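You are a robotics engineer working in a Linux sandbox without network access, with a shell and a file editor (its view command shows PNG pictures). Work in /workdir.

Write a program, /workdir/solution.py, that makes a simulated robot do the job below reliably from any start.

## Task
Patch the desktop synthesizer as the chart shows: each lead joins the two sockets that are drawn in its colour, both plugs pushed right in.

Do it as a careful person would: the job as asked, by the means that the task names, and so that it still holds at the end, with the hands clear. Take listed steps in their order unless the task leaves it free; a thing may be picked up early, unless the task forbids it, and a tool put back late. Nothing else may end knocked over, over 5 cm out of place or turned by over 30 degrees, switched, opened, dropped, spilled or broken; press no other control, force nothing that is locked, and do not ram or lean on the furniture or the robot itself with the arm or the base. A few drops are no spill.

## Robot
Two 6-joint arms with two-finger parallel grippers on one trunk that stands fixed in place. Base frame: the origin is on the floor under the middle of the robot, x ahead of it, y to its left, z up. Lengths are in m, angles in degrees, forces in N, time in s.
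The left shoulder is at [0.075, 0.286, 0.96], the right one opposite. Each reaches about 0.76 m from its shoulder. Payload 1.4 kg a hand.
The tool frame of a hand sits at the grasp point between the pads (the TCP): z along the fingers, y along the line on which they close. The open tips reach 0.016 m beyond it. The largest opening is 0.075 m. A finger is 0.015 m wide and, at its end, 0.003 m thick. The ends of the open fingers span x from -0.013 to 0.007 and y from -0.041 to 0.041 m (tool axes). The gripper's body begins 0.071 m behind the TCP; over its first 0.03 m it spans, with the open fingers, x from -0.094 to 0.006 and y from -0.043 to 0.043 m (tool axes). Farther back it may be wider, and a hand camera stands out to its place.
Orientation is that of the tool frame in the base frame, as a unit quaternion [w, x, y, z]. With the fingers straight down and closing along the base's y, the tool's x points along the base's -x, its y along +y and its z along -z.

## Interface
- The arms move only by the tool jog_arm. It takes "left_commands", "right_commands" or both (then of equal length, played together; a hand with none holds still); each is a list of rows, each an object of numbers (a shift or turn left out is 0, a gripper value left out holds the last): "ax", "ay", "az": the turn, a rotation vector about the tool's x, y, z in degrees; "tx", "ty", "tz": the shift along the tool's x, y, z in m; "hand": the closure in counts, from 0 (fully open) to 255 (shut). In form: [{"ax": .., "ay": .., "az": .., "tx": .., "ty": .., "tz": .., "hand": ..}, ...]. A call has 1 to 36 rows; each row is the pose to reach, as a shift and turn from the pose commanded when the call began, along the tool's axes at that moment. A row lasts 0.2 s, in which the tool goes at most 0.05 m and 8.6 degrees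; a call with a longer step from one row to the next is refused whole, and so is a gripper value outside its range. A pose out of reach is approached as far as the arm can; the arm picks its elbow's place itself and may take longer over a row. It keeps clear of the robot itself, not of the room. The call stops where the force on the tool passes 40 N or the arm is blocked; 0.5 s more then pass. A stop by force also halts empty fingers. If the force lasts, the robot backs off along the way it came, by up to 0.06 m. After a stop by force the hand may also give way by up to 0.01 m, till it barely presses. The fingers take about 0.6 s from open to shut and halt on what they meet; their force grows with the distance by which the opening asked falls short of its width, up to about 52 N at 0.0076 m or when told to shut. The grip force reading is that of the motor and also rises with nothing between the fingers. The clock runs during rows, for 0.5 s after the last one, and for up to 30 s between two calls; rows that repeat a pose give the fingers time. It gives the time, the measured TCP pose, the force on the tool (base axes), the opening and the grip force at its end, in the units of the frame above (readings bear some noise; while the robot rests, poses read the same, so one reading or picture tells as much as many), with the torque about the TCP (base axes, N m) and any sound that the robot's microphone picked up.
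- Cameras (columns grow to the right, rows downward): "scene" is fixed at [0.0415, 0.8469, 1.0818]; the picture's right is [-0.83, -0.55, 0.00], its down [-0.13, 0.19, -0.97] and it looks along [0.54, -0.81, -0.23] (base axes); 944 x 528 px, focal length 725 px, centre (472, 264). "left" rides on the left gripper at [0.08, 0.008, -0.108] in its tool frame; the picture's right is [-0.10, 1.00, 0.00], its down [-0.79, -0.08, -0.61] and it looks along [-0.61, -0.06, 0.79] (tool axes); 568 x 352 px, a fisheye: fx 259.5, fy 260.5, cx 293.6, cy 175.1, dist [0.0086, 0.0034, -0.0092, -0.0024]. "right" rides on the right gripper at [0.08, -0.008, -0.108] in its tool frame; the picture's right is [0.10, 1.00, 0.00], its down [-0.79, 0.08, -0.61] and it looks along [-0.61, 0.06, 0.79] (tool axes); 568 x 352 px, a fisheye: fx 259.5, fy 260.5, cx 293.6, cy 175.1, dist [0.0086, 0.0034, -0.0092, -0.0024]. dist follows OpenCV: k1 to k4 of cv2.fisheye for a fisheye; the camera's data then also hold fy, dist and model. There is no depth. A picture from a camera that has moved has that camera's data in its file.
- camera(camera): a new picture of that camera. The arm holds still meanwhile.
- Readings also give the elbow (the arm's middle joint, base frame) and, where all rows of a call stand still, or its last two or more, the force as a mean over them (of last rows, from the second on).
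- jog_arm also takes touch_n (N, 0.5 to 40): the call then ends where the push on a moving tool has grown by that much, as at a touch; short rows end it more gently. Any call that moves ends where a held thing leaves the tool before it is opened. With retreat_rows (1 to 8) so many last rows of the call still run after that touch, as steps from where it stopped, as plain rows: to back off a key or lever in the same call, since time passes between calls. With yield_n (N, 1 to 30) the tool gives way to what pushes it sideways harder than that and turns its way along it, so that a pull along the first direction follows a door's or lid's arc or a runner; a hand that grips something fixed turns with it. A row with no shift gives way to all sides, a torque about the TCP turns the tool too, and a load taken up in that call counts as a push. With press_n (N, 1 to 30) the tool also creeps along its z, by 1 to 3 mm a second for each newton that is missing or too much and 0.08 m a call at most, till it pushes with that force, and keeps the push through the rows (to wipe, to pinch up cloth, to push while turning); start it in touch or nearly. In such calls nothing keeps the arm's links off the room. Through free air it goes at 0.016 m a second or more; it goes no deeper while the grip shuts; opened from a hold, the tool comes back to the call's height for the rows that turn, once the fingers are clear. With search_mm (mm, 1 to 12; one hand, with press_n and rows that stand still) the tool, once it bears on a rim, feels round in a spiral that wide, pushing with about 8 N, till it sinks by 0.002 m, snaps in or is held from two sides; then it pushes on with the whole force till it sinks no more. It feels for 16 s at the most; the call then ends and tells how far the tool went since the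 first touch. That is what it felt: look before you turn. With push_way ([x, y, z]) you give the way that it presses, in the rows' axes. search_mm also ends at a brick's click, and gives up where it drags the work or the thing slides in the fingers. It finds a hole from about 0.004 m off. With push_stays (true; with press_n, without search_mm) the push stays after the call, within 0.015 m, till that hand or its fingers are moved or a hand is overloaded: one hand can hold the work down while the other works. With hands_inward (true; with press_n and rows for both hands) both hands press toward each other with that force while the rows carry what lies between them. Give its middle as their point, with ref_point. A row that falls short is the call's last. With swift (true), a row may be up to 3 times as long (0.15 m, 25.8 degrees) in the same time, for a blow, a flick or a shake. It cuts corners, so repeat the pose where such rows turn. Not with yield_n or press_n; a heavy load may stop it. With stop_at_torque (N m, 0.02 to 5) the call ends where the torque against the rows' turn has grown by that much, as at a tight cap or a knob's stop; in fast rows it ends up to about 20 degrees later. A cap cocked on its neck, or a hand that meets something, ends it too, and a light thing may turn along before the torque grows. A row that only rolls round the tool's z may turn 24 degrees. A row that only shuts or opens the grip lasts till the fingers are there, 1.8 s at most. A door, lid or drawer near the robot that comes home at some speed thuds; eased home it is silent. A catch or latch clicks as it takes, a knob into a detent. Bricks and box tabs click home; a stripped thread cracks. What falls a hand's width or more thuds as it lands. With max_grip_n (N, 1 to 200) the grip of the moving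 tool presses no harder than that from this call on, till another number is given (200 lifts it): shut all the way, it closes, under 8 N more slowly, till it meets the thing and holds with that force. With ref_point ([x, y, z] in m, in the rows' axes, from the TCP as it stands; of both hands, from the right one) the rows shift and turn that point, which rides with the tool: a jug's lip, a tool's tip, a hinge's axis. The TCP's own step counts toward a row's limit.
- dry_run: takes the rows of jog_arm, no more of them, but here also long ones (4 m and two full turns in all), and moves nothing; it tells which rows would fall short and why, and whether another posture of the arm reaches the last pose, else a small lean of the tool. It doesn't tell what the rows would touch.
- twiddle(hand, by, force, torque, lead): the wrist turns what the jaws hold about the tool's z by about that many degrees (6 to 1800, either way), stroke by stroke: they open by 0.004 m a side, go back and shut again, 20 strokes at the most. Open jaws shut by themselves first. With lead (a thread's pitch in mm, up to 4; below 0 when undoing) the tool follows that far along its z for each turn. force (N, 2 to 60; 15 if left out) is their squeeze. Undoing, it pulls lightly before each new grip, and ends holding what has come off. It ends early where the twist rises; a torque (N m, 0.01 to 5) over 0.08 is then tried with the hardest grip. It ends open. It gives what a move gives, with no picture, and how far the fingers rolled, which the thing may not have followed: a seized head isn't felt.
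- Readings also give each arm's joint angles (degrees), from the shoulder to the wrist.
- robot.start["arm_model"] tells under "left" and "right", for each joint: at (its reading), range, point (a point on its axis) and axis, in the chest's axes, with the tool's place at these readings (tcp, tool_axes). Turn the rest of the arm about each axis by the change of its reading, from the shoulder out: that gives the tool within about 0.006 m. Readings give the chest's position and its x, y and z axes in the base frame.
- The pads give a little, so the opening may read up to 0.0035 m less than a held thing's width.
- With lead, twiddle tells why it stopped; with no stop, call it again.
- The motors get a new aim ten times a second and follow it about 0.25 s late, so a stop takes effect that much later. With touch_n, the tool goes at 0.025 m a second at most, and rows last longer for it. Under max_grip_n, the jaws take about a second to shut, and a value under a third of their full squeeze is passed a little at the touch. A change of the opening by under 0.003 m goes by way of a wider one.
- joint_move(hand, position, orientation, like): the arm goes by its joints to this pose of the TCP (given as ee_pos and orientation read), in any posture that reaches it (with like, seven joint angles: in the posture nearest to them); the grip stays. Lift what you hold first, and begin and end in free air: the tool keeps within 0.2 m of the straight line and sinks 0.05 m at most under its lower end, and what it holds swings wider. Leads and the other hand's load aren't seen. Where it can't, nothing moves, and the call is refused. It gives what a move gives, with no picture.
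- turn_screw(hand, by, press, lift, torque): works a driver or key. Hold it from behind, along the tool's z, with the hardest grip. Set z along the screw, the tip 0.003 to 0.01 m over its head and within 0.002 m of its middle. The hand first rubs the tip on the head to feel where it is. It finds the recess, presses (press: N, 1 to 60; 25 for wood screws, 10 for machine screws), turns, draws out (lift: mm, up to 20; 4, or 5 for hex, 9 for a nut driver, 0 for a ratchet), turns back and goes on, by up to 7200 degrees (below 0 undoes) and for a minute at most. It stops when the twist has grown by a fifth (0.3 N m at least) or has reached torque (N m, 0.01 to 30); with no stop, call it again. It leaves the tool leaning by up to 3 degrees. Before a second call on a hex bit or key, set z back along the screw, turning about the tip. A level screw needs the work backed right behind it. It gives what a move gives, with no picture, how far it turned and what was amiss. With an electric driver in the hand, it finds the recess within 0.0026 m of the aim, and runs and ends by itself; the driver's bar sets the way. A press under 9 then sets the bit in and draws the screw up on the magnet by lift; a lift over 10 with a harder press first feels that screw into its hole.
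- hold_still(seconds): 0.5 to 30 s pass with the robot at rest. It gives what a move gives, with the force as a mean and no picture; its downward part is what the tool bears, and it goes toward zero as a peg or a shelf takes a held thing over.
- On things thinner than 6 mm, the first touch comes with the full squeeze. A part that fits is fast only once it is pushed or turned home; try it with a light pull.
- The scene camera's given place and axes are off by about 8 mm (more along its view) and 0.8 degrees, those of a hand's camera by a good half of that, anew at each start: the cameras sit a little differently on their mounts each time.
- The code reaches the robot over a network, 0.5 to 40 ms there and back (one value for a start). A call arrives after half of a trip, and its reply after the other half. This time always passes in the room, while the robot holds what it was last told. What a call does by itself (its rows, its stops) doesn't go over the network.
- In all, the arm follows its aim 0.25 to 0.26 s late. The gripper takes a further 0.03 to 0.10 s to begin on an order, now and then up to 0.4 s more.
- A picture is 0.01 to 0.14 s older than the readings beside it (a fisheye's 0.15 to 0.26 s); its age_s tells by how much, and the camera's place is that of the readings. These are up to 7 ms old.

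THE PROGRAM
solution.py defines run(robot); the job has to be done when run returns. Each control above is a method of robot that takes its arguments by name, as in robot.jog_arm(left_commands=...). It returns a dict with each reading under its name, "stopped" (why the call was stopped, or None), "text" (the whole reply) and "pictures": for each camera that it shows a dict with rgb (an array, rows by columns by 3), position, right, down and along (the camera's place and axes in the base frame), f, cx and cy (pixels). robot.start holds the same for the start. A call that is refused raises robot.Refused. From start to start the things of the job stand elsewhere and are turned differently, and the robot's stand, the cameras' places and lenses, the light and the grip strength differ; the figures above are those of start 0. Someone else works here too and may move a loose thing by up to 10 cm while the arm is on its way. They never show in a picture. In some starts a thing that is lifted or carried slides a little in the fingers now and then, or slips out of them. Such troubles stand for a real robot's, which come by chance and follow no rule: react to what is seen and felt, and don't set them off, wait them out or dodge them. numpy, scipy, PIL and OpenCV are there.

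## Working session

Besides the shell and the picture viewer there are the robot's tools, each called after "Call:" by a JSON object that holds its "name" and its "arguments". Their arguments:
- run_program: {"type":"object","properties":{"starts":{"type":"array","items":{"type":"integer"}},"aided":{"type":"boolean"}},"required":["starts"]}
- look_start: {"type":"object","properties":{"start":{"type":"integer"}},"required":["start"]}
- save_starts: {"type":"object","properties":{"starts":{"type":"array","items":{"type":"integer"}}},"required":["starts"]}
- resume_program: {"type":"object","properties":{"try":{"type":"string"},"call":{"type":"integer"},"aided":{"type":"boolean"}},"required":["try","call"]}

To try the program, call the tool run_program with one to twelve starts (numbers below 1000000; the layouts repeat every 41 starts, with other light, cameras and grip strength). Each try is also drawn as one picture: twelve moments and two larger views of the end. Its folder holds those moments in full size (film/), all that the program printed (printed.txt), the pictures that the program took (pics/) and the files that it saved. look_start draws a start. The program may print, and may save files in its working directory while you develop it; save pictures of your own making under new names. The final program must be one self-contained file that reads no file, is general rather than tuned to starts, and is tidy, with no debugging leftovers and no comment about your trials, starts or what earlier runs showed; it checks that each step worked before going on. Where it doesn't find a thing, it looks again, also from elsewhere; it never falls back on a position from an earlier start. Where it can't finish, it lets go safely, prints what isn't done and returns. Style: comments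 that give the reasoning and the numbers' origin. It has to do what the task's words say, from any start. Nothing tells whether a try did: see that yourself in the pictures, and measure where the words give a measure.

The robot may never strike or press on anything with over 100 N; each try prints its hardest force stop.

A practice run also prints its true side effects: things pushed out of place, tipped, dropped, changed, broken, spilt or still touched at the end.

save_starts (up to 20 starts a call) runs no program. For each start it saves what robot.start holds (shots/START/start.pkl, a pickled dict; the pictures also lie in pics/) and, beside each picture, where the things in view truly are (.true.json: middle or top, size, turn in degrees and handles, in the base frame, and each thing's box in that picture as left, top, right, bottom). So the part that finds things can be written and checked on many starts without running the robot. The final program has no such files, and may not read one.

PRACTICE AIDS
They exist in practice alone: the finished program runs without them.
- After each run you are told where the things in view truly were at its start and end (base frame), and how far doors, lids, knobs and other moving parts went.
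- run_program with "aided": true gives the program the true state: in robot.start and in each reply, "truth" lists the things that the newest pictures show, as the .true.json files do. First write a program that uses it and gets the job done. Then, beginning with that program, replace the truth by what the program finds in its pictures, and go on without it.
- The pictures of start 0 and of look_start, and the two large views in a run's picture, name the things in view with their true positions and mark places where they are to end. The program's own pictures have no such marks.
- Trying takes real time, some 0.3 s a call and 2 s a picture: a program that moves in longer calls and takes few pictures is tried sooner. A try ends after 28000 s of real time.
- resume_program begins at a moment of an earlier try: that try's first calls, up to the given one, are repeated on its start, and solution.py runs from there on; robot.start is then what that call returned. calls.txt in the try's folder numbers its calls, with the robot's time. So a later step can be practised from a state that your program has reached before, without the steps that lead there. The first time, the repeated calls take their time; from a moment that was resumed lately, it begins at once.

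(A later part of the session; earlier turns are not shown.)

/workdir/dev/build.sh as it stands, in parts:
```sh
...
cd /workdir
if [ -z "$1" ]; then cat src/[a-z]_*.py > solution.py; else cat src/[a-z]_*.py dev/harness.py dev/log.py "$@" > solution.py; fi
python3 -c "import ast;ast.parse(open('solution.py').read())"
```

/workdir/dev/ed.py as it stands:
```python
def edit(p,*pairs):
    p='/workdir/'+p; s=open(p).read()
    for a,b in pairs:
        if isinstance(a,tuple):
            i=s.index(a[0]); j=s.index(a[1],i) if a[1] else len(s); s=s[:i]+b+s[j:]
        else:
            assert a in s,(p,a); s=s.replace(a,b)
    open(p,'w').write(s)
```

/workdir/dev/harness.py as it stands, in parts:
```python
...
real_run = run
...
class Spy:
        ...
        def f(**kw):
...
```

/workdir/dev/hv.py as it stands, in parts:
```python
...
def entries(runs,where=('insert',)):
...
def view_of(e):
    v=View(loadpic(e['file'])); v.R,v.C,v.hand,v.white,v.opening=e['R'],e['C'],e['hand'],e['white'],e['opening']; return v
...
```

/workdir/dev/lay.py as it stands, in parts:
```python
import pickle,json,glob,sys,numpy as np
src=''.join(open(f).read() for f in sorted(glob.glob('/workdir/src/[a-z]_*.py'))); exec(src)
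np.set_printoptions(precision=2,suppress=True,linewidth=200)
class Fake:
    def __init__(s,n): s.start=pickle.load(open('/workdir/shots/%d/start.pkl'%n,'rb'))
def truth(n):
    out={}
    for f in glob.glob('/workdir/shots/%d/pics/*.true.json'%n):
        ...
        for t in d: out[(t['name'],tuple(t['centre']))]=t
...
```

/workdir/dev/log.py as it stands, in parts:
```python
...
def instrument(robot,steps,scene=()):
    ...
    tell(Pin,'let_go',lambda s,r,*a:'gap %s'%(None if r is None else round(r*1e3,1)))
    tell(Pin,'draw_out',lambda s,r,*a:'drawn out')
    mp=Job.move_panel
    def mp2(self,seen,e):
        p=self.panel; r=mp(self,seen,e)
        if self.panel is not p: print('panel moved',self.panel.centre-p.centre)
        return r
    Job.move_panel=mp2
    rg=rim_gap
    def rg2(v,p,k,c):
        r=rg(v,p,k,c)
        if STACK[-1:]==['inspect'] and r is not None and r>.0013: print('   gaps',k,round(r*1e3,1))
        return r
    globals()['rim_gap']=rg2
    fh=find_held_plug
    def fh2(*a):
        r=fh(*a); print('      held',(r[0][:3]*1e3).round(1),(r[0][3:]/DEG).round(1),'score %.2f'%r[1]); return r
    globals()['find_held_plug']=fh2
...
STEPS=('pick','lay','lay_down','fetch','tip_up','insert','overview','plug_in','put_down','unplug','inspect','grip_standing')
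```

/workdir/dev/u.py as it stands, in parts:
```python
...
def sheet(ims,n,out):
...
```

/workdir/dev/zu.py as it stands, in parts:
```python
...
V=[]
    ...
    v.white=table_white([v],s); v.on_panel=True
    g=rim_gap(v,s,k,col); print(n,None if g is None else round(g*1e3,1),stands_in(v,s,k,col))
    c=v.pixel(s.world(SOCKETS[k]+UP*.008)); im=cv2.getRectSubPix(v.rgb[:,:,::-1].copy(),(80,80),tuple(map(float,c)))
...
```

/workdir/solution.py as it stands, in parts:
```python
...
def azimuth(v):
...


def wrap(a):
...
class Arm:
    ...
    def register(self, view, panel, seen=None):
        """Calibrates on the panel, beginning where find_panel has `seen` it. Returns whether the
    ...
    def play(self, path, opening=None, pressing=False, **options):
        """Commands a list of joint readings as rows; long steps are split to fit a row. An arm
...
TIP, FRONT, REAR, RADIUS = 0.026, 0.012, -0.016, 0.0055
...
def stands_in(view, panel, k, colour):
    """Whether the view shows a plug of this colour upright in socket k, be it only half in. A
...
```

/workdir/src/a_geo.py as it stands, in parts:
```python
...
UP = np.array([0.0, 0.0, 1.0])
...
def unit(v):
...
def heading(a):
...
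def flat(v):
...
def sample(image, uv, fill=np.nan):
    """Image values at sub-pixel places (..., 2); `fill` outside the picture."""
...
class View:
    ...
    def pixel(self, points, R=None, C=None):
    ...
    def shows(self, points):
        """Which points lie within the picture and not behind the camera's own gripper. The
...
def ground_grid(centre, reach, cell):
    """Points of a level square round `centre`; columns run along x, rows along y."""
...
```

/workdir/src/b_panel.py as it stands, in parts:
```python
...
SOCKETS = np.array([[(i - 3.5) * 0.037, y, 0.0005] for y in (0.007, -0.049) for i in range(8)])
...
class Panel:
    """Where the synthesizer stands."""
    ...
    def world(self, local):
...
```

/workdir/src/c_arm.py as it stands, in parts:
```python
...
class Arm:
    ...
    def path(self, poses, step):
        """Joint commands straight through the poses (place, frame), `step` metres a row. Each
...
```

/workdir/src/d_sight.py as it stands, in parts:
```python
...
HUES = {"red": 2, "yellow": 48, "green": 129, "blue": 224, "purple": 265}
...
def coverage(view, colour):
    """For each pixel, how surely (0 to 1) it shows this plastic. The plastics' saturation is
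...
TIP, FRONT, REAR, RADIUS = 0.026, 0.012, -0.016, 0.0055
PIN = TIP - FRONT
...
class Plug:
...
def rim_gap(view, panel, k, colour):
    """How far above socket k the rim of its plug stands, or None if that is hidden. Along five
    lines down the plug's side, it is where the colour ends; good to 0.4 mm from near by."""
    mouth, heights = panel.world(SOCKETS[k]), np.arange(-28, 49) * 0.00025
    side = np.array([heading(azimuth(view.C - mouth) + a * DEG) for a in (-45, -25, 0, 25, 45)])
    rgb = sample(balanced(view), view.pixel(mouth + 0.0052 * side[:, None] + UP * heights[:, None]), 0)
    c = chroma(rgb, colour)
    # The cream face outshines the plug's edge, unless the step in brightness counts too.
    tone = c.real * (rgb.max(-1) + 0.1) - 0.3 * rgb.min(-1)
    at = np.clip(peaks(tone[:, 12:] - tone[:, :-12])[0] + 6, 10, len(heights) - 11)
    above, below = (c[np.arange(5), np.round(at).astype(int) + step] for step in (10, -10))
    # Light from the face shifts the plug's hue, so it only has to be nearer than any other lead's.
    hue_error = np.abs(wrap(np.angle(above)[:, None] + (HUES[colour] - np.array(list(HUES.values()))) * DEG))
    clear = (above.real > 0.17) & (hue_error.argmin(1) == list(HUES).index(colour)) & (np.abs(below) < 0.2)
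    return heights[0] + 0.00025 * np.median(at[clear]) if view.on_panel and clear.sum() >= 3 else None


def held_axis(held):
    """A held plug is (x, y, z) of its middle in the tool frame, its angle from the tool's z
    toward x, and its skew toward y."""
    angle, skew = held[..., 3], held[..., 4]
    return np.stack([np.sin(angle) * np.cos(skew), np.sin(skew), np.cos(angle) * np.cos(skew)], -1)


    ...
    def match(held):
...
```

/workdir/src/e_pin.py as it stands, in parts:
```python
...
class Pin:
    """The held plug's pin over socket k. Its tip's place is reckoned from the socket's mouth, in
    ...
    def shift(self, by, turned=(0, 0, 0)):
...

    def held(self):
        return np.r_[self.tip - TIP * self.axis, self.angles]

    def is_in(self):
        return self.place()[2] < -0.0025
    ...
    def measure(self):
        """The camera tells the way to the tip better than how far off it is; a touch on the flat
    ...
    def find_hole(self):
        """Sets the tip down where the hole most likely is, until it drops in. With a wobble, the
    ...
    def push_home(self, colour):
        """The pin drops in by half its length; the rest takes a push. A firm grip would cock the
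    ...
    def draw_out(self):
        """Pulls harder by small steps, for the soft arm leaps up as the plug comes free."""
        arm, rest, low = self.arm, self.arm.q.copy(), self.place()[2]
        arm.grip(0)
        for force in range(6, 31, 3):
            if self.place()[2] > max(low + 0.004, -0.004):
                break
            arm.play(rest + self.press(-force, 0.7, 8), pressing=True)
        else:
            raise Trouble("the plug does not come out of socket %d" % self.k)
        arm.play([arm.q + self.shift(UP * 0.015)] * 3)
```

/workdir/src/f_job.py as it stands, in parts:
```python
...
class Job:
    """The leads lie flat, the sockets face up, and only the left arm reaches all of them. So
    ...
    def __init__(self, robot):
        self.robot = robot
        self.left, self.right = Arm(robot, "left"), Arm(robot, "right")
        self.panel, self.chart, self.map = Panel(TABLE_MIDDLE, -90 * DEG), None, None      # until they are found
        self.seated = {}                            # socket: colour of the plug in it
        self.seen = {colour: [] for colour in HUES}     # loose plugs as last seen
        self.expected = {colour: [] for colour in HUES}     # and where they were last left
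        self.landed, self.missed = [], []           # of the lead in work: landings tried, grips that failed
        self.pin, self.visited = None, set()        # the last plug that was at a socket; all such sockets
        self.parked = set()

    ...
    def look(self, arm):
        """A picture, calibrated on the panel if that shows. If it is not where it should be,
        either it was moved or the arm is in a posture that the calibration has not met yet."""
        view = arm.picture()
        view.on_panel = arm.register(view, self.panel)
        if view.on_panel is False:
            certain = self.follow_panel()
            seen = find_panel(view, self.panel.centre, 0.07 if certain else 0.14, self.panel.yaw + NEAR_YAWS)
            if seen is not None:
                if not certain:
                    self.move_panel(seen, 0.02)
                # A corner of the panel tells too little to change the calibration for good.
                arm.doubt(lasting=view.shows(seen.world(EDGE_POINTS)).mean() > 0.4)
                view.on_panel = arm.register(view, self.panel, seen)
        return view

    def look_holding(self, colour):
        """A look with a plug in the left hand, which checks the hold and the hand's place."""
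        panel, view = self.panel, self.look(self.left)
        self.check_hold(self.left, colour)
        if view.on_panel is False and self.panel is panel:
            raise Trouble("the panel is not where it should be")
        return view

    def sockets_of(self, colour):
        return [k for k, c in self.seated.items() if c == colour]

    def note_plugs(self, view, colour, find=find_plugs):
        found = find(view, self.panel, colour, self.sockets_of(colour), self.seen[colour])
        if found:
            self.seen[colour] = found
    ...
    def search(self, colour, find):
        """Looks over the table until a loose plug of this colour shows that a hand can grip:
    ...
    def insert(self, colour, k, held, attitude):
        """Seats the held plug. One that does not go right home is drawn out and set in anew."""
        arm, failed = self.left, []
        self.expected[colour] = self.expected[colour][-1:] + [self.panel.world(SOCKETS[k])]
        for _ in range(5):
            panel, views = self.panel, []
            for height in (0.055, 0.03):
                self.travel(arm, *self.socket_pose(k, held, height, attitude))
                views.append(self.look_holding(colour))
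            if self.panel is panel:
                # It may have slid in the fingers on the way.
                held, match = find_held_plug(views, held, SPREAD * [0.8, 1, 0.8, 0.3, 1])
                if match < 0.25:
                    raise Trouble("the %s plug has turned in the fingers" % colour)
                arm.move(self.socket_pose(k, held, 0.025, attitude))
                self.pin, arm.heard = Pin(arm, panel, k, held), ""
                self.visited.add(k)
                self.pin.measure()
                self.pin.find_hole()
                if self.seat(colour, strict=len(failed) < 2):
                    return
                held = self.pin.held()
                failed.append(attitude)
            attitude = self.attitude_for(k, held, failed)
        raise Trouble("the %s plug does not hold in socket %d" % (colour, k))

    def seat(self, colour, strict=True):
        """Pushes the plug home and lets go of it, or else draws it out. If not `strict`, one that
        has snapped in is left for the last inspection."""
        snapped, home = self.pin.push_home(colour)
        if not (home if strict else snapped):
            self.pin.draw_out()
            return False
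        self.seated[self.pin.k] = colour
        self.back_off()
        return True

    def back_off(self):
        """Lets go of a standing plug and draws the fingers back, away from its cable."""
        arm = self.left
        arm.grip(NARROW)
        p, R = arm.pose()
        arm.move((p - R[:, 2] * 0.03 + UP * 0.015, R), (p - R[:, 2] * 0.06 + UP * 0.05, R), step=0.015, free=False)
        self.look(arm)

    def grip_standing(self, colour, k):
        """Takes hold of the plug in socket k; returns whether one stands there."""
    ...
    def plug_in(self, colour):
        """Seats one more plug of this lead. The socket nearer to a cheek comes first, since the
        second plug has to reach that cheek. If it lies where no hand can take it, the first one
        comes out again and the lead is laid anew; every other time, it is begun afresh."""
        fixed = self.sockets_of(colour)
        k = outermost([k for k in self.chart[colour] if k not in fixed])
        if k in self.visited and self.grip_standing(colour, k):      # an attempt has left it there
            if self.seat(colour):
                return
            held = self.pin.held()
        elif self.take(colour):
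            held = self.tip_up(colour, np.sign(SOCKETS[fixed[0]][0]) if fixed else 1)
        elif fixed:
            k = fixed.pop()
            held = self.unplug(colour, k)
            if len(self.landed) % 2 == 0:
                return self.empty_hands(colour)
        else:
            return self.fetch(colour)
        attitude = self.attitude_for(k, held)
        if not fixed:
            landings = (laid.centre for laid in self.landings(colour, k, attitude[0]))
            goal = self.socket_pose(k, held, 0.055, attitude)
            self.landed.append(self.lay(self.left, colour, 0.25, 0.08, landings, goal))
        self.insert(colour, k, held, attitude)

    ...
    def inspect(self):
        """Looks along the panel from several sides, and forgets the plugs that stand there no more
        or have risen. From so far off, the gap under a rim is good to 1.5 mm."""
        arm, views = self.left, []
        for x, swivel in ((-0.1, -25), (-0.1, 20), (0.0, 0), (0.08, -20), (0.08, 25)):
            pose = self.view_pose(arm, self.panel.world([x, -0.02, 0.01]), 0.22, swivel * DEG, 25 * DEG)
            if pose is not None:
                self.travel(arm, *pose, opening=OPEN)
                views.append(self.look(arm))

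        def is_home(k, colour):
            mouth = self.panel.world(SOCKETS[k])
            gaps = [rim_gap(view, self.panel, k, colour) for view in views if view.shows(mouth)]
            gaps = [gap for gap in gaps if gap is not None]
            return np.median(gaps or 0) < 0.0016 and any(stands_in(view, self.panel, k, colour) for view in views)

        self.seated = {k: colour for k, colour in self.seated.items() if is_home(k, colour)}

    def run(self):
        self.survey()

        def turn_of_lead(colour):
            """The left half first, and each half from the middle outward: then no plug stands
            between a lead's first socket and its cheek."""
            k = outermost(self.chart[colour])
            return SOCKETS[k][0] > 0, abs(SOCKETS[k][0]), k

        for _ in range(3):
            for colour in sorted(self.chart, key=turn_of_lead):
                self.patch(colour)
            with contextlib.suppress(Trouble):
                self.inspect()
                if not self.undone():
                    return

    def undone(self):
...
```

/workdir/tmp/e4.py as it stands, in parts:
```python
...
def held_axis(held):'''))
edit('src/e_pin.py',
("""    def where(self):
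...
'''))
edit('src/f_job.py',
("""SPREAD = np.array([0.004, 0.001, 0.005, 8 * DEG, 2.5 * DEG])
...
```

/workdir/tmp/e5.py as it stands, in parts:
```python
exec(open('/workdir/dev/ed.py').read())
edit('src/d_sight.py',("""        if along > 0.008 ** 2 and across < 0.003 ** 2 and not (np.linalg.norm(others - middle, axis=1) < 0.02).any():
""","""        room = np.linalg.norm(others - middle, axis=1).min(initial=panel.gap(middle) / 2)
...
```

View /workdir/tmp/b.png

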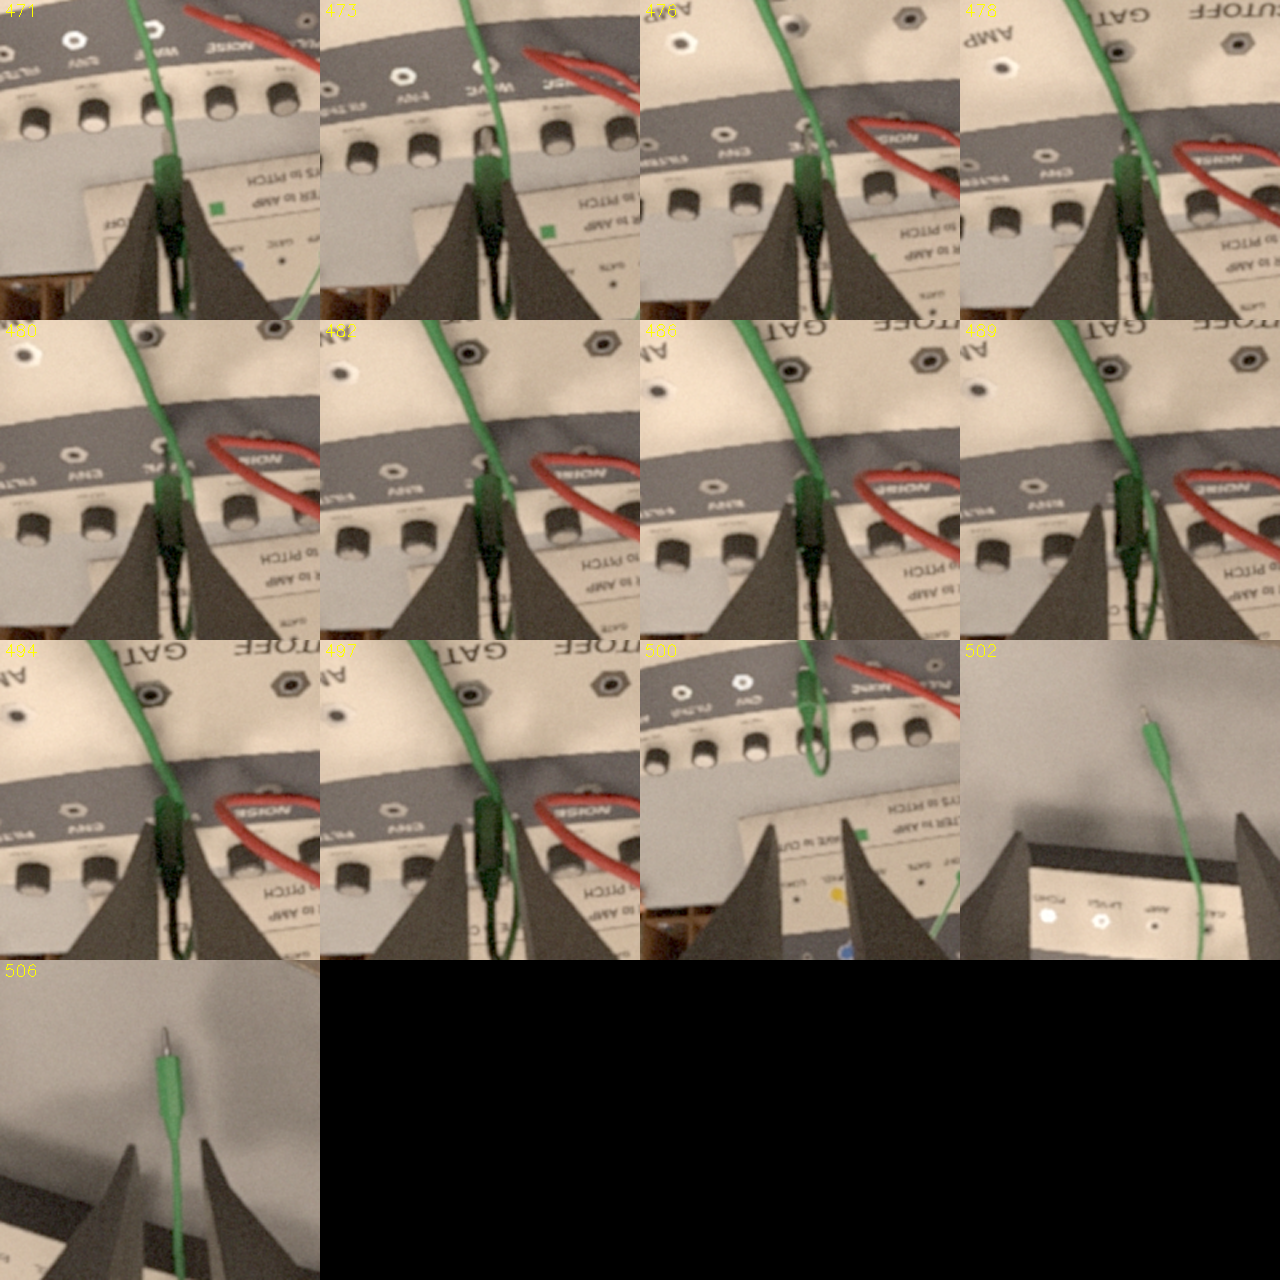

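View /workdir/tmp/a.png

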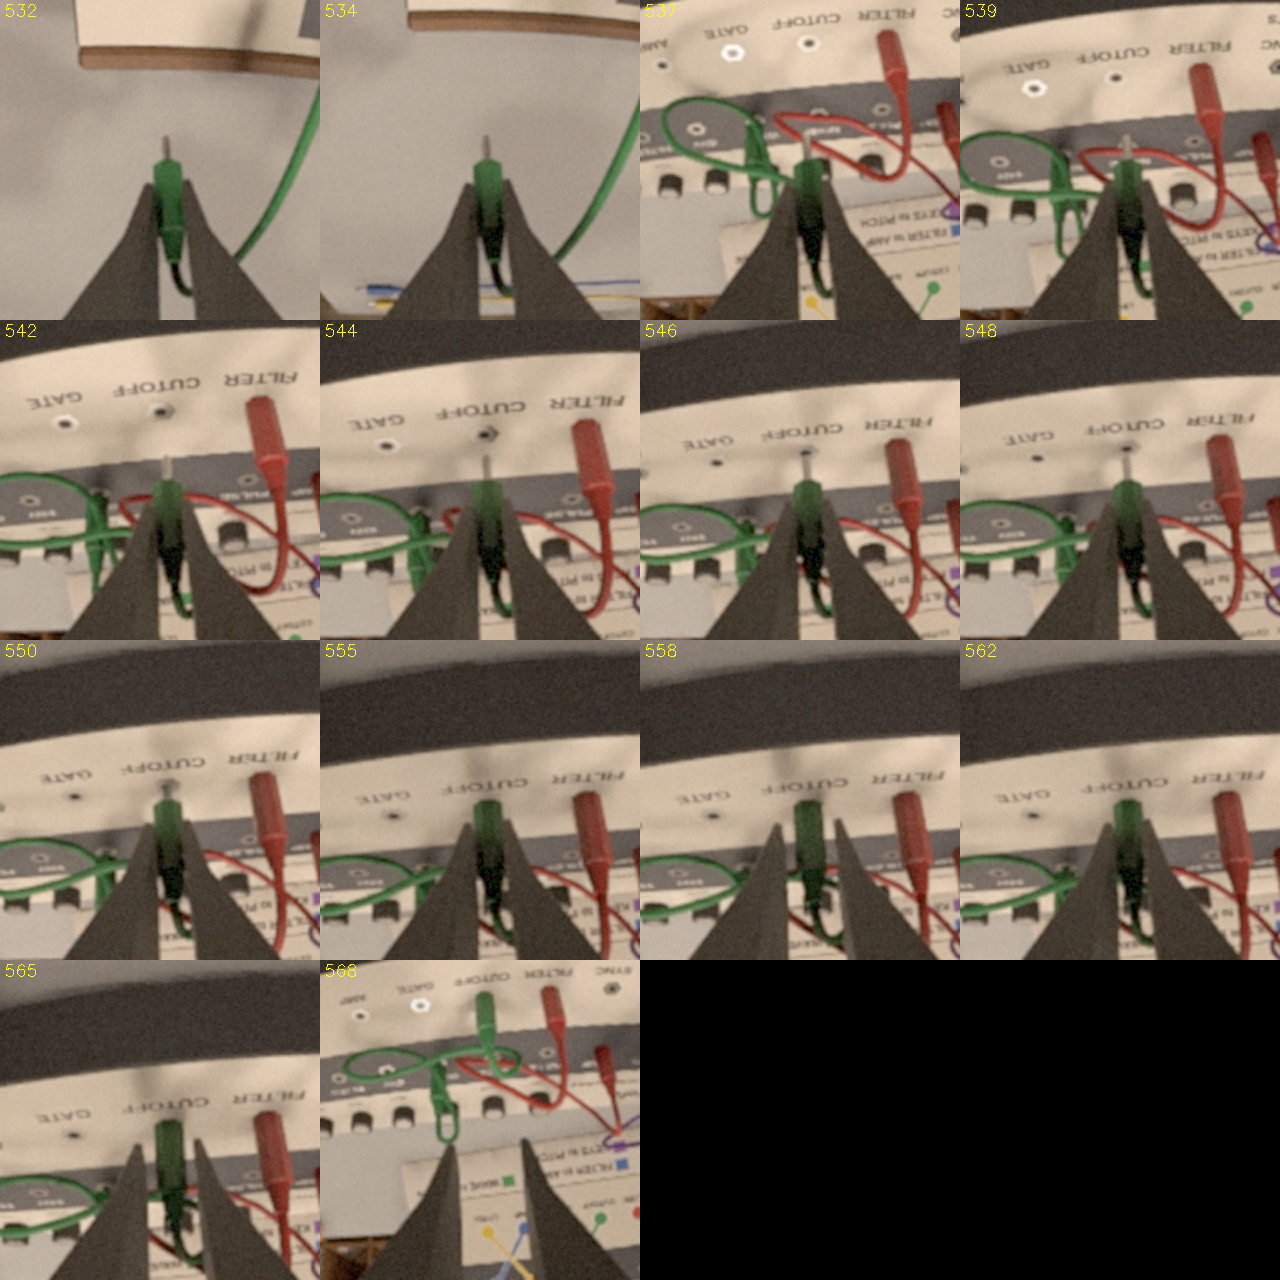

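```bash
cd /workdir/dev; python3 zu.py 063_start104 .48 .411 -90 4 green 3.2 482 486 489 494 497 500 537 568; cat > fp.py <<'E'
from hv import *
import re
def footprint(view,panel,k,tip,axis):
    """min distance of coloured stuff from the socket's middle, outside of the plug's own silhouette"""
    g=ground_grid(SOCKETS[k]+UP*.0015,.016,.0005); w=panel.world(g); uv=view.pixel(w)
    cov=np.max([sample(coverage(view,c),uv,0) for c in HUES],0)
    body=tip-axis*np.linspace(PIN,PIN+.028,15)[:,None]
    d=unit(w-view.C); 
    # rays that pass the body
    rim=[body+RADIUS*1.25*heading(a) for a in np.arange(0,6.3,.3)]
    hull=cv2.convexHull((view.pixel(np.vstack(rim))*8).astype(np.int32)); m=np.zeros(view.rgb.shape[:2],np.uint8); cv2.fillConvexPoly(m,hull,1,shift=3); m=cv2.dilate(m,np.ones((3,3)))
    free=sample(m.astype(np.float32),uv,1)<.1
    r=np.linalg.norm((g-SOCKETS[k])[...,:2],axis=-1); hit=(cov>.5)&free
    return np.sort(r[hit])[3] if hit.sum()>3 else .02
ims=[];
for run in sorted(glob.glob('/workdir/runs/06[012]_*')):
    run=os.path.basename(run); E={e['tag'][1]:e for e in entries([run],None) if e['tag'][0]=='left'}
    L=open('/workdir/runs/%s/printed.txt'%run).read().split('\n'); out=[]
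    for i,l in enumerate(L):
        m=re.match(r'#\d+ +insert (\w+) (\d+) +(\S+)',l)
        if m: col,k,att=m[1],int(m[2]),m[3]
        m=re.match(r' +landed \[(.*)\]',l)
        if m and float(m[1].split()[2])<-2.5:
            t=re.search(r' l(\d+) ',L[i-1]) or re.search(r' l(\d+) ',L[i-2])
            e=E[int(t[1])]; v=view_of(e); P=Panel(*e['panel']); at=np.array(m[1].split(),float)*1e-3
            d=footprint(v,P,k,P.world(SOCKETS[k]+at),-UP); first=col not in e['seated'].values()
            out.append('%s%d%s:%.0f'%(col[0],k,'' if first else "'",d*1e3))
            if d<.0085:
                c=v.pixel(P.world(SOCKETS[k]+UP*.005)); im=cv2.getRectSubPix(v.rgb[:,:,::-1].copy(),(60,60),tuple(map(float,c)))
                im=cv2.resize((255*(im/255.)**.6).astype(np.uint8),None,fx=2.6,fy=2.6,interpolation=cv2.INTER_CUBIC); cv2.putText(im,'%s %s'%(run[-2:],out[-1]),(4,16),0,.5,(0,255,255),1); ims.append(im)
    print(run,*out)
sheet(ims,8,'/workdir/tmp/b.png')
E
python3 fp.py
```

```text
482 7.9 False
486 2.2 False
489 2.3 False
494 0.2 False
497 0.8 False
500 2.0 True
537 2.9 True
568 -3.7 True
060_start42 r1:20 r10:20 p0:20 p8:20 g4:12 g11:20 b6:20 b13:20 y14:20 y5:1
060_start52 r1:3 r10:20 p0:20 p8:16 g4:20 g11:20 b6:20 b13:20 y14:20 y5:5
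060_start56 r1:1 r10:20 p0:6 p8:20 g4:13 g11:20 b6:4 b13:20 y14:20 y5:8
060_start64 r1:10 r1:8 r10:20 p0:20 p8:20 g4:20 g11:5 b6:20 b13:20 y14:20 y5:1
060_start66 r1:20 r10:20 g4:20 g4:16 b6:5 b13:20 y14:20 y5:6 g4:16 p0:20 p8:20 g4:16 g11:20
060_start70 r1:20 r10:20 p0:3 p8:12 g4:16 g11:20 b6:20 b13:20 y14:20 y5:4
061_start66 p0:9 p8:20 g4:20 g11:20
062_start45 r1:20 r10:20 p0:20 p8:20 g4:13 g11:20 b6:20 b13:20 y14:2 y5:3
062_start47 r1:20 r10:20 p0:20 p8:20 g4:20 g11:20 b6:20 b13:20 y14:20 y5:1
062_start48 r1:20 r10:20 p0:20 p8:20 g4:20 g11:20 b6:13 b13:20 y14:20 y5:3
062_start51 r1:20 r10:20 p0:20 p8:20 g4:20 g11:2 b6:20 b13:15 y14:20 y5:1
062_start63 r1:20 r10:20 p0:20 p8:20 g4:15 g11:20 b6:20 b13:20 y14:20 y5:1
062_start71 r1:20 r10:20 p0:20 p8:20 g4:11 g11:20 b6:20 b13:20 y14:1 y5:2
```

View /workdir/tmp/a.png

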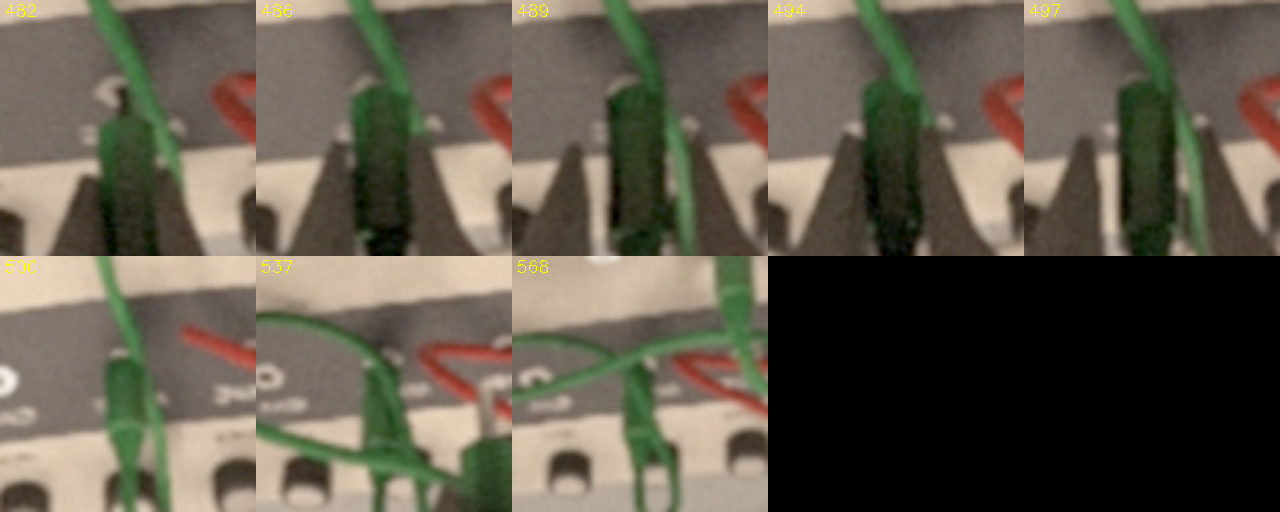

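View /workdir/tmp/b.png

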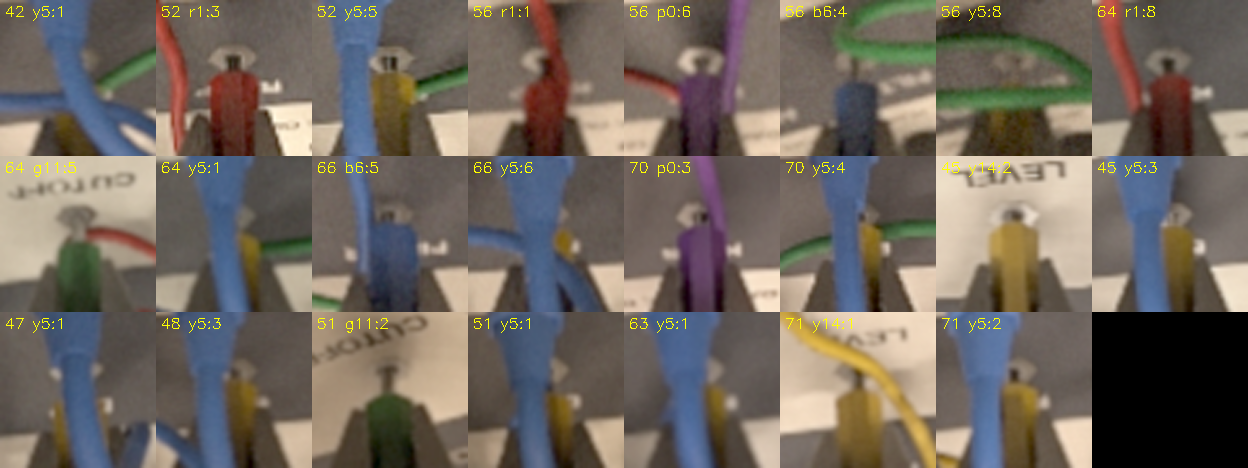

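```bash
cd /workdir; cat > tmp/e.py <<'E'
import sys,re; sys.path.insert(0,'/workdir/dev')
from ed import edit
edit('src/d_sight.py',('''    return heights[0] + 0.00025 * np.median(at[clear]) if view.on_panel and clear.sum() >= 3 else None
''','''    if not view.on_panel or clear.sum() < 3:
        return None
    gap = heights[0] + 0.00025 * np.median(at[clear])
    return gap if gap > -0.001 else None      # lower than the socket: that is the lead's own cable


def cable_share(view, panel, k, colour):
    """How much of the place where a plug's rim will come down is covered by its own cable. While
    the pin is only half in, the half of that place toward the camera shows under the rim."""
    offsets = ground_grid(np.zeros(3), 0.006, 0.0005).reshape(-1, 3)
    mouth = panel.world(SOCKETS[k] + UP * 0.0015)
    front = offsets[(np.linalg.norm(offsets, axis=1) < 0.006) & (offsets @ (view.C - mouth) > 0)]
    return sample(coverage(view, colour), view.pixel(mouth + front), 0).mean()
'''))
E
python3 tmp/e.py; dev/build.sh; cd dev; cat > fp.py <<'E'
from hv import *
import re
for run in sorted(glob.glob('/workdir/runs/06[012]_*')):
    run=os.path.basename(run); A=entries([run],None); E={e['tag'][1]:e for e in A if e['tag'][0]=='left'}
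    L=open('/workdir/runs/%s/printed.txt'%run).read().split('\n'); out=[]
    for i,l in enumerate(L):
        m=re.match(r'#\d+ +insert (\w+) (\d+) +(\S+)',l)
        if m: col,k,att=m[1],int(m[2]),m[3]
        m=re.match(r' +landed \[(.*)\]',l)
        if m and float(m[1].split()[2])<-2.5:
            t=re.search(r' l(\d+) ',L[i-1]) or re.search(r' l(\d+) ',L[i-2])
            e=E[int(t[1])]; v=view_of(e); P=Panel(*e['panel']); s=cable_share(v,P,k,col)
            if s>.005: out.append('%s%d:%.2f'%(col[0],k,s))
    G={}; worst={}
    for e in A:
        if e['where'] and e['where'][-1]=='insert' and e['opening']<.013 and e['near'] and e['near'][1]['centre'][2]<.82: continue
        v=view_of(e); P=Panel(*e['panel']); v.on_panel=True
        if e['white'] is None: continue
        for k in list(G):
            if k not in e['seated']: del G[k]
        for k,c in e['seated'].items():
            m=P.world(SOCKETS[k])
            if v.shows(m) and np.linalg.norm(m-v.C)<.27:
                g=rim_gap(v,P,k,c)
                if g is not None:
                    G.setdefault(k,[]).append(g*1e3)
                    if len(G[k])>=3: worst[k]=max(worst.get(k,-9),np.median(G[k][-5:]))
    print(run,*out,'|',*['%d:%.1f/%.1f(%d)'%(k,np.median(g[-5:]),worst.get(k,0),len(g)) for k,g in G.items() if worst.get(k,0)>.85])
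E
python3 fp.py; sed -i 's/,stands_in(v,s,k,col))/,stands_in(v,s,k,col),"%.2f"%cable_share(v,s,k,col))/' zu.py; python3 zu.py 063_start104 .48 .411 -90 4 green 2 482 500 537 539 568 608 610 612 | tr '\n' ';'
```

```text
060_start42 y14:0.02 |
060_start52 y14:0.21 y5:0.04 | 4:1.0/1.0(13)
060_start56 r1:0.51 y14:0.01 | 1:5.0/3.8(1) 11:0.9/0.9(3)
060_start64 r1:0.16 g4:0.01 b6:0.01 y14:0.10 |
060_start66 r1:0.22 b6:0.19 y14:0.01 g4:0.05 |
060_start70 r1:0.04 p0:0.30 y14:0.01 y5:0.01 |
061_start66 | 0:2.4/2.5(5)
062_start45 r1:0.03 y14:0.10 | 6:0.9/0.9(11)
062_start47 y14:0.02 |
062_start48 r1:0.02 b6:0.03 y14:0.03 y5:0.03 |
062_start51 y14:0.12 |
062_start63 r1:0.04 | 13:0.9/1.2(4) 1:0.9/1.1(1)
062_start71 r1:0.10 b6:0.04 y14:0.62 |Traceback (most recent call last):
  File "/workdir/dev/zu.py", line 7, in <module>
    v=View(loadpic('%s/pics/%s_left.png'%(d,n))); s=find_panel(v,P.centre,.07,P.yaw+np.arange(-9,10,3)*DEG,np.arange(-.04,.041,.01))
           ~~~~~~~^^^^^^^^^^^^^^^^^^^^^^^^^^^^^
  File "/workdir/dev/u.py", line 5, in loadpic
    d=json.load(open(path[:-4]+'.json')); d['rgb']=cv2.imread(path)[:,:,::-1].copy(); return d
                ~~~~^^^^^^^^^^^^^^^^^^^
FileNotFoundError: [Errno 2] No such file or directory: '/workdir/runs/063_start104/pics/608_left.json'
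```

```bash
cd /workdir/dev; python3 zu.py 063_start104 .48 .411 -90 4 green 2 482 500 537 539 568 | tr '\n' ';'; cat > fp2.py <<'E'
from hv import *
import re
ims=[]
for run in sorted(glob.glob('/workdir/runs/06[012]_*')):
    run=os.path.basename(run); A=entries([run],None); E={e['tag'][1]:e for e in A if e['tag'][0]=='left'}
    L=open('/workdir/runs/%s/printed.txt'%run).read().split('\n'); out=[]
    for i,l in enumerate(L):
        m=re.match(r'#\d+ +insert (\w+) (\d+) +(\S+)',l)
        if m: col,k,att=m[1],int(m[2]),m[3]
        m=re.match(r' +landed \[(.*)\]',l)
        if m and float(m[1].split()[2])<-2.5:
            t=re.search(r' l(\d+) ',L[i-1]) or re.search(r' l(\d+) ',L[i-2])
            e=E[int(t[1])]; v=view_of(e); P=Panel(*e['panel']); s=cable_share(v,P,k,col)
            if s>.08:
                c=v.pixel(P.world(SOCKETS[k]+UP*.005)); im=cv2.getRectSubPix(v.rgb[:,:,::-1].copy(),(50,50),tuple(map(float,c))); cv_=cv2.getRectSubPix(coverage(v,col),(50,50),tuple(map(float,c)))
                im=np.vstack([(255*(im/255.)**.6).astype(np.uint8),np.dstack([(cv_*255).astype(np.uint8)]*3)])
                im=cv2.resize(im,None,fx=2.5,fy=2.5,interpolation=cv2.INTER_CUBIC); cv2.putText(im,'%s %d %.2f %s'%(run[-2:],k,s,m[1].split()[2]),(2,12),0,.4,(0,255,255),1); ims.append(im)
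sheet(ims,10,'/workdir/tmp/b.png')
E
python3 fp2.py
```

```text
482 7.9 False 0.43;500 2.0 True 0.78;537 2.9 True 0.34;539 2.9 True 0.30;568 None True 0.57;
```

View /workdir/tmp/b.png

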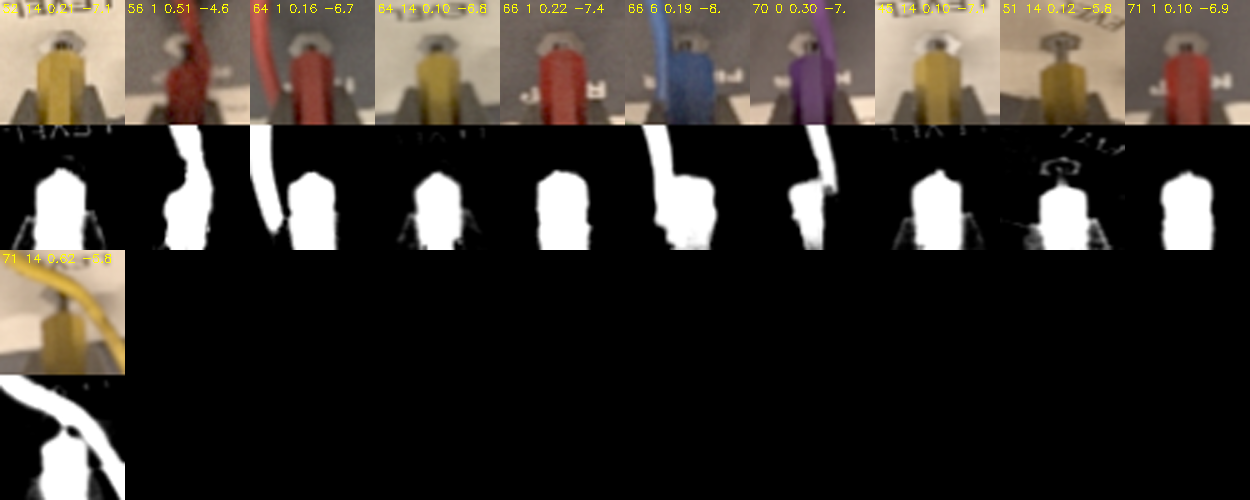

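```bash
cd /workdir; cat > tmp/e.py <<'E'
import sys,re; sys.path.insert(0,'/workdir/dev')
from ed import edit
edit('src/d_sight.py',(('def cable_share','def held_axis'),'''def cable_share(view, panel, k, colour):
    """How much of the place where a plug's rim will come down is covered by its own cable. While
    the pin is only half in, the front of that place shows under the rim."""
    offsets = ground_grid(np.zeros(3), 0.007, 0.0005).reshape(-1, 3)
    mouth = panel.world(SOCKETS[k] + UP * 0.0015)
    front = (np.linalg.norm(offsets, axis=1) < 0.007) & (offsets @ unit(flat(view.C - mouth)) > 0.0025)
    return sample(coverage(view, colour), view.pixel(mouth + offsets[front]), 0).mean()


'''))
E
python3 tmp/e.py; dev/build.sh; cd dev; python3 fp.py | cut -d'|' -f1;  python3 zu.py 063_start104 .48 .411 -90 4 green 2 482
```

```text
060_start42 y14:0.03 
060_start52 y14:0.03 y5:0.02 
060_start56 r1:0.47 p0:0.01 
060_start64 
060_start66 r1:0.01 b6:0.18 y14:0.02 
060_start70 p0:0.31 y14:0.01 
061_start66 
062_start45 y14:0.01 
062_start47 y14:0.04 
062_start48 y14:0.05 
062_start51 y14:0.12 
062_start63 
062_start71 y14:0.70 
482 7.9 False 0.41
```

```bash
cd /workdir; cat > tmp/e.py <<'E'
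import sys,re; sys.path.insert(0,'/workdir/dev')
from ed import edit
edit('src/e_pin.py',('''        """Pulls harder by small steps, for the soft arm leaps up as the plug comes free."""
''','''        """Pulls harder by small steps, for the soft arm leaps up as the plug comes free. Returns
        how it then sits in the fingers."""
'''),('''        arm.play([arm.q + self.shift(UP * 0.015)] * 3)
''','''        arm.play([arm.q + self.shift(UP * 0.015)] * 3)
        return np.r_[self.tip - TIP * self.axis, self.angles]
'''),('''    def held(self):
        return np.r_[self.tip - TIP * self.axis, self.angles]

''',''))
edit('src/f_job.py',('''        self.pin, self.visited = None, set()        # the last plug that was at a socket; all such sockets
''','''        self.pin = None                             # the last plug that was at a socket
        self.gaps = {}                              # socket that has had a plug: gaps seen under its rim
'''),
('''                view.on_panel = arm.register(view, self.panel, seen)
        return view
''','''                view.on_panel = arm.register(view, self.panel, seen)
        self.note_gaps(view)
        return view

    def note_gaps(self, view):
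        """A cable under a rim lifts the plug only by and by, and may hide the gap from one side.
        So every view from near enough is asked."""
        for k, colour in self.seated.items():
            mouth = self.panel.world(SOCKETS[k])
            if view.shows(mouth) and np.linalg.norm(mouth - view.C) < 0.27:
                gap = rim_gap(view, self.panel, k, colour)
                self.gaps[k] += [] if gap is None else [gap]

    def has_risen(self, k):
        """From so far off, a gap is good to 1.5 mm."""
        return np.median(self.gaps[k][-5:] or 0) > 0.0016
'''),
('''        """Seats the held plug. One that does not go right home is drawn out and set in anew."""
''','''        """Seats the held plug. One that would come down on its own cable, or does not go right
        home, is drawn out and set in anew. The third time, the last inspection is left to judge."""
'''),
(('''                self.pin, arm.heard = Pin(arm, panel, k, held), ""''','''                failed.append(attitude)'''),'''                self.pin, arm.heard, self.gaps[k] = Pin(arm, panel, k, held), "", []
                self.pin.measure()
                self.pin.find_hole()
                # A cable that only grazes the rim covers up to 0.2, and is pushed aside.
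                strict, crossed = len(failed) < 2, cable_share(self.pin.view, panel, k, colour) > 0.2
                if not (strict and crossed) and self.seat(colour, strict):
                    return
                held = self.pin.draw_out()
'''),
(('''    def seat(self''','''    def back_off'''),'''    def seat(self, colour, strict=True):
        """Pushes the plug, and lets go of it if it is home; if not `strict`, if it has snapped in."""
        snapped, home = self.pin.push_home(colour)
        if not (home if strict else snapped):
            return False
        self.seated[self.pin.k] = colour
        self.back_off()
        return True

'''),
('''        self.pin.draw_out()
        self.missed = []
        return self.pin.held()
''','''        self.missed = []
        return self.pin.draw_out()
'''),
('''        if k in self.visited and self.grip_standing(colour, k):      # an attempt has left it there
            if self.seat(colour):
                return
            held = self.pin.held()
''','''        if k in self.gaps and self.grip_standing(colour, k):      # an attempt has left it there
            if not self.has_risen(k) and self.seat(colour):
                return
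            held = self.pin.draw_out()
'''),
('''        """Looks along the panel from several sides, and forgets the plugs that stand there no more
        or have risen. From so far off, the gap under a rim is good to 1.5 mm."""
''','''        """Looks along the panel from several sides, and forgets plugs that stand there no more or
        have risen: one of a lead at a time, since a lead with none is taken to be free to lift."""
'''),
(('''
        def is_home(k, colour):''','''    def run(self):'''),'''        amiss = {colour: k for k, colour in self.seated.items()
                 if self.has_risen(k) or not any(stands_in(view, self.panel, k, colour) for view in views)}
        for k in amiss.values():
            del self.seated[k]

'''))
edit('dev/log.py',('''    rg=rim_gap
''','''    cs=cable_share
    def cs2(*a):
        r=cs(*a); print('      cable %.2f'%r); return r
    globals()['cable_share']=cs2
    rg=rim_gap
'''),("if STACK[-1:]==['inspect'] and r","if STACK[-1:]==['look'] and r"))
E
python3 tmp/e.py; cat > dev/e64.py <<'E'
def experiment(robot):
    instrument(robot,STEPS,('insert',))
    orig=Job.landings
    def l2(self,colour,k,swivel=0.0):
        if STACK[-1]!='lay' and STACK[-1]!='plug_in' or self.landed or self.sockets_of(colour): return orig(self,colour,k,swivel)
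        s=self.panel.world(SOCKETS[k]); L=list(itertools.islice(orig(self,colour,k,swivel),20))
        return iter(sorted(L,key=lambda p:abs(wrap(azimuth(p.centre-s)-(self.panel.yaw-np.pi/2)-swivel))))
    Job.landings=l2
    ins=Job.inspect; done=[]
    def ins2(self):
        ins(self); print('inspected',self.undone(),{k:np.round(np.array(g[-5:])*1e3,1).tolist() for k,g in self.gaps.items()})
        if not done:
            done.append(1)
            for k in (1,4,5,0):
                if k in self.seated and len(self.sockets_of(self.seated[k]))==2: del self.seated[k]; self.gaps[k]=[.003]*5
    Job.inspect=ins2
    real_run(robot)
E
dev/build.sh; python3 dev/names.py | grep -v "unused local"; awk 'length>120' solution.py; grep -n "visited\|\.held()" solution.py; grep -n "def insert" -A30 solution.py; dev/build.sh dev/e64.py
```

```text
never used: []
1770:    def insert(self, colour, k, held, attitude):
1771-        """Seats the held plug. One that would come down on its own cable, or does not go right
1772-        home, is drawn out and set in anew. The third time, the last inspection is left to judge."""
1773-        arm, failed = self.left, []
1774-        self.expected[colour] = self.expected[colour][-1:] + [self.panel.world(SOCKETS[k])]
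1775-        for _ in range(5):
1776-            panel, views = self.panel, []
1777-            for height in (0.055, 0.03):
1778-                self.travel(arm, *self.socket_pose(k, held, height, attitude))
1779-                views.append(self.look_holding(colour))
1780-            if self.panel is panel:
1781-                # It may have slid in the fingers on the way.
1782-                held, match = find_held_plug(views, held, SPREAD * [0.8, 1, 0.8, 0.3, 1])
1783-                if match < 0.25:
1784-                    raise Trouble("the %s plug has turned in the fingers" % colour)
1785-                arm.move(self.socket_pose(k, held, 0.025, attitude))
1786-                self.pin, arm.heard, self.gaps[k] = Pin(arm, panel, k, held), "", []
1787-                self.pin.measure()
1788-                self.pin.find_hole()
1789-                # A cable that only grazes the rim covers up to 0.2, and is pushed aside.
1790-                strict, crossed = len(failed) < 2, cable_share(self.pin.view, panel, k, colour) > 0.2
1791-                if not (strict and crossed) and self.seat(colour, strict):
1792-                    return
1793-                held = self.pin.draw_out()
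1794-                failed.append(attitude)
1795-            attitude = self.attitude_for(k, held, failed)
1796-        raise Trouble("the %s plug does not hold in socket %d" % (colour, k))
1797-
1798-    def seat(self, colour, strict=True):
1799-        """Pushes the plug, and lets go of it if it is home; if not `strict`, if it has snapped in."""
1800-        snapped, home = self.pin.push_home(colour)
```

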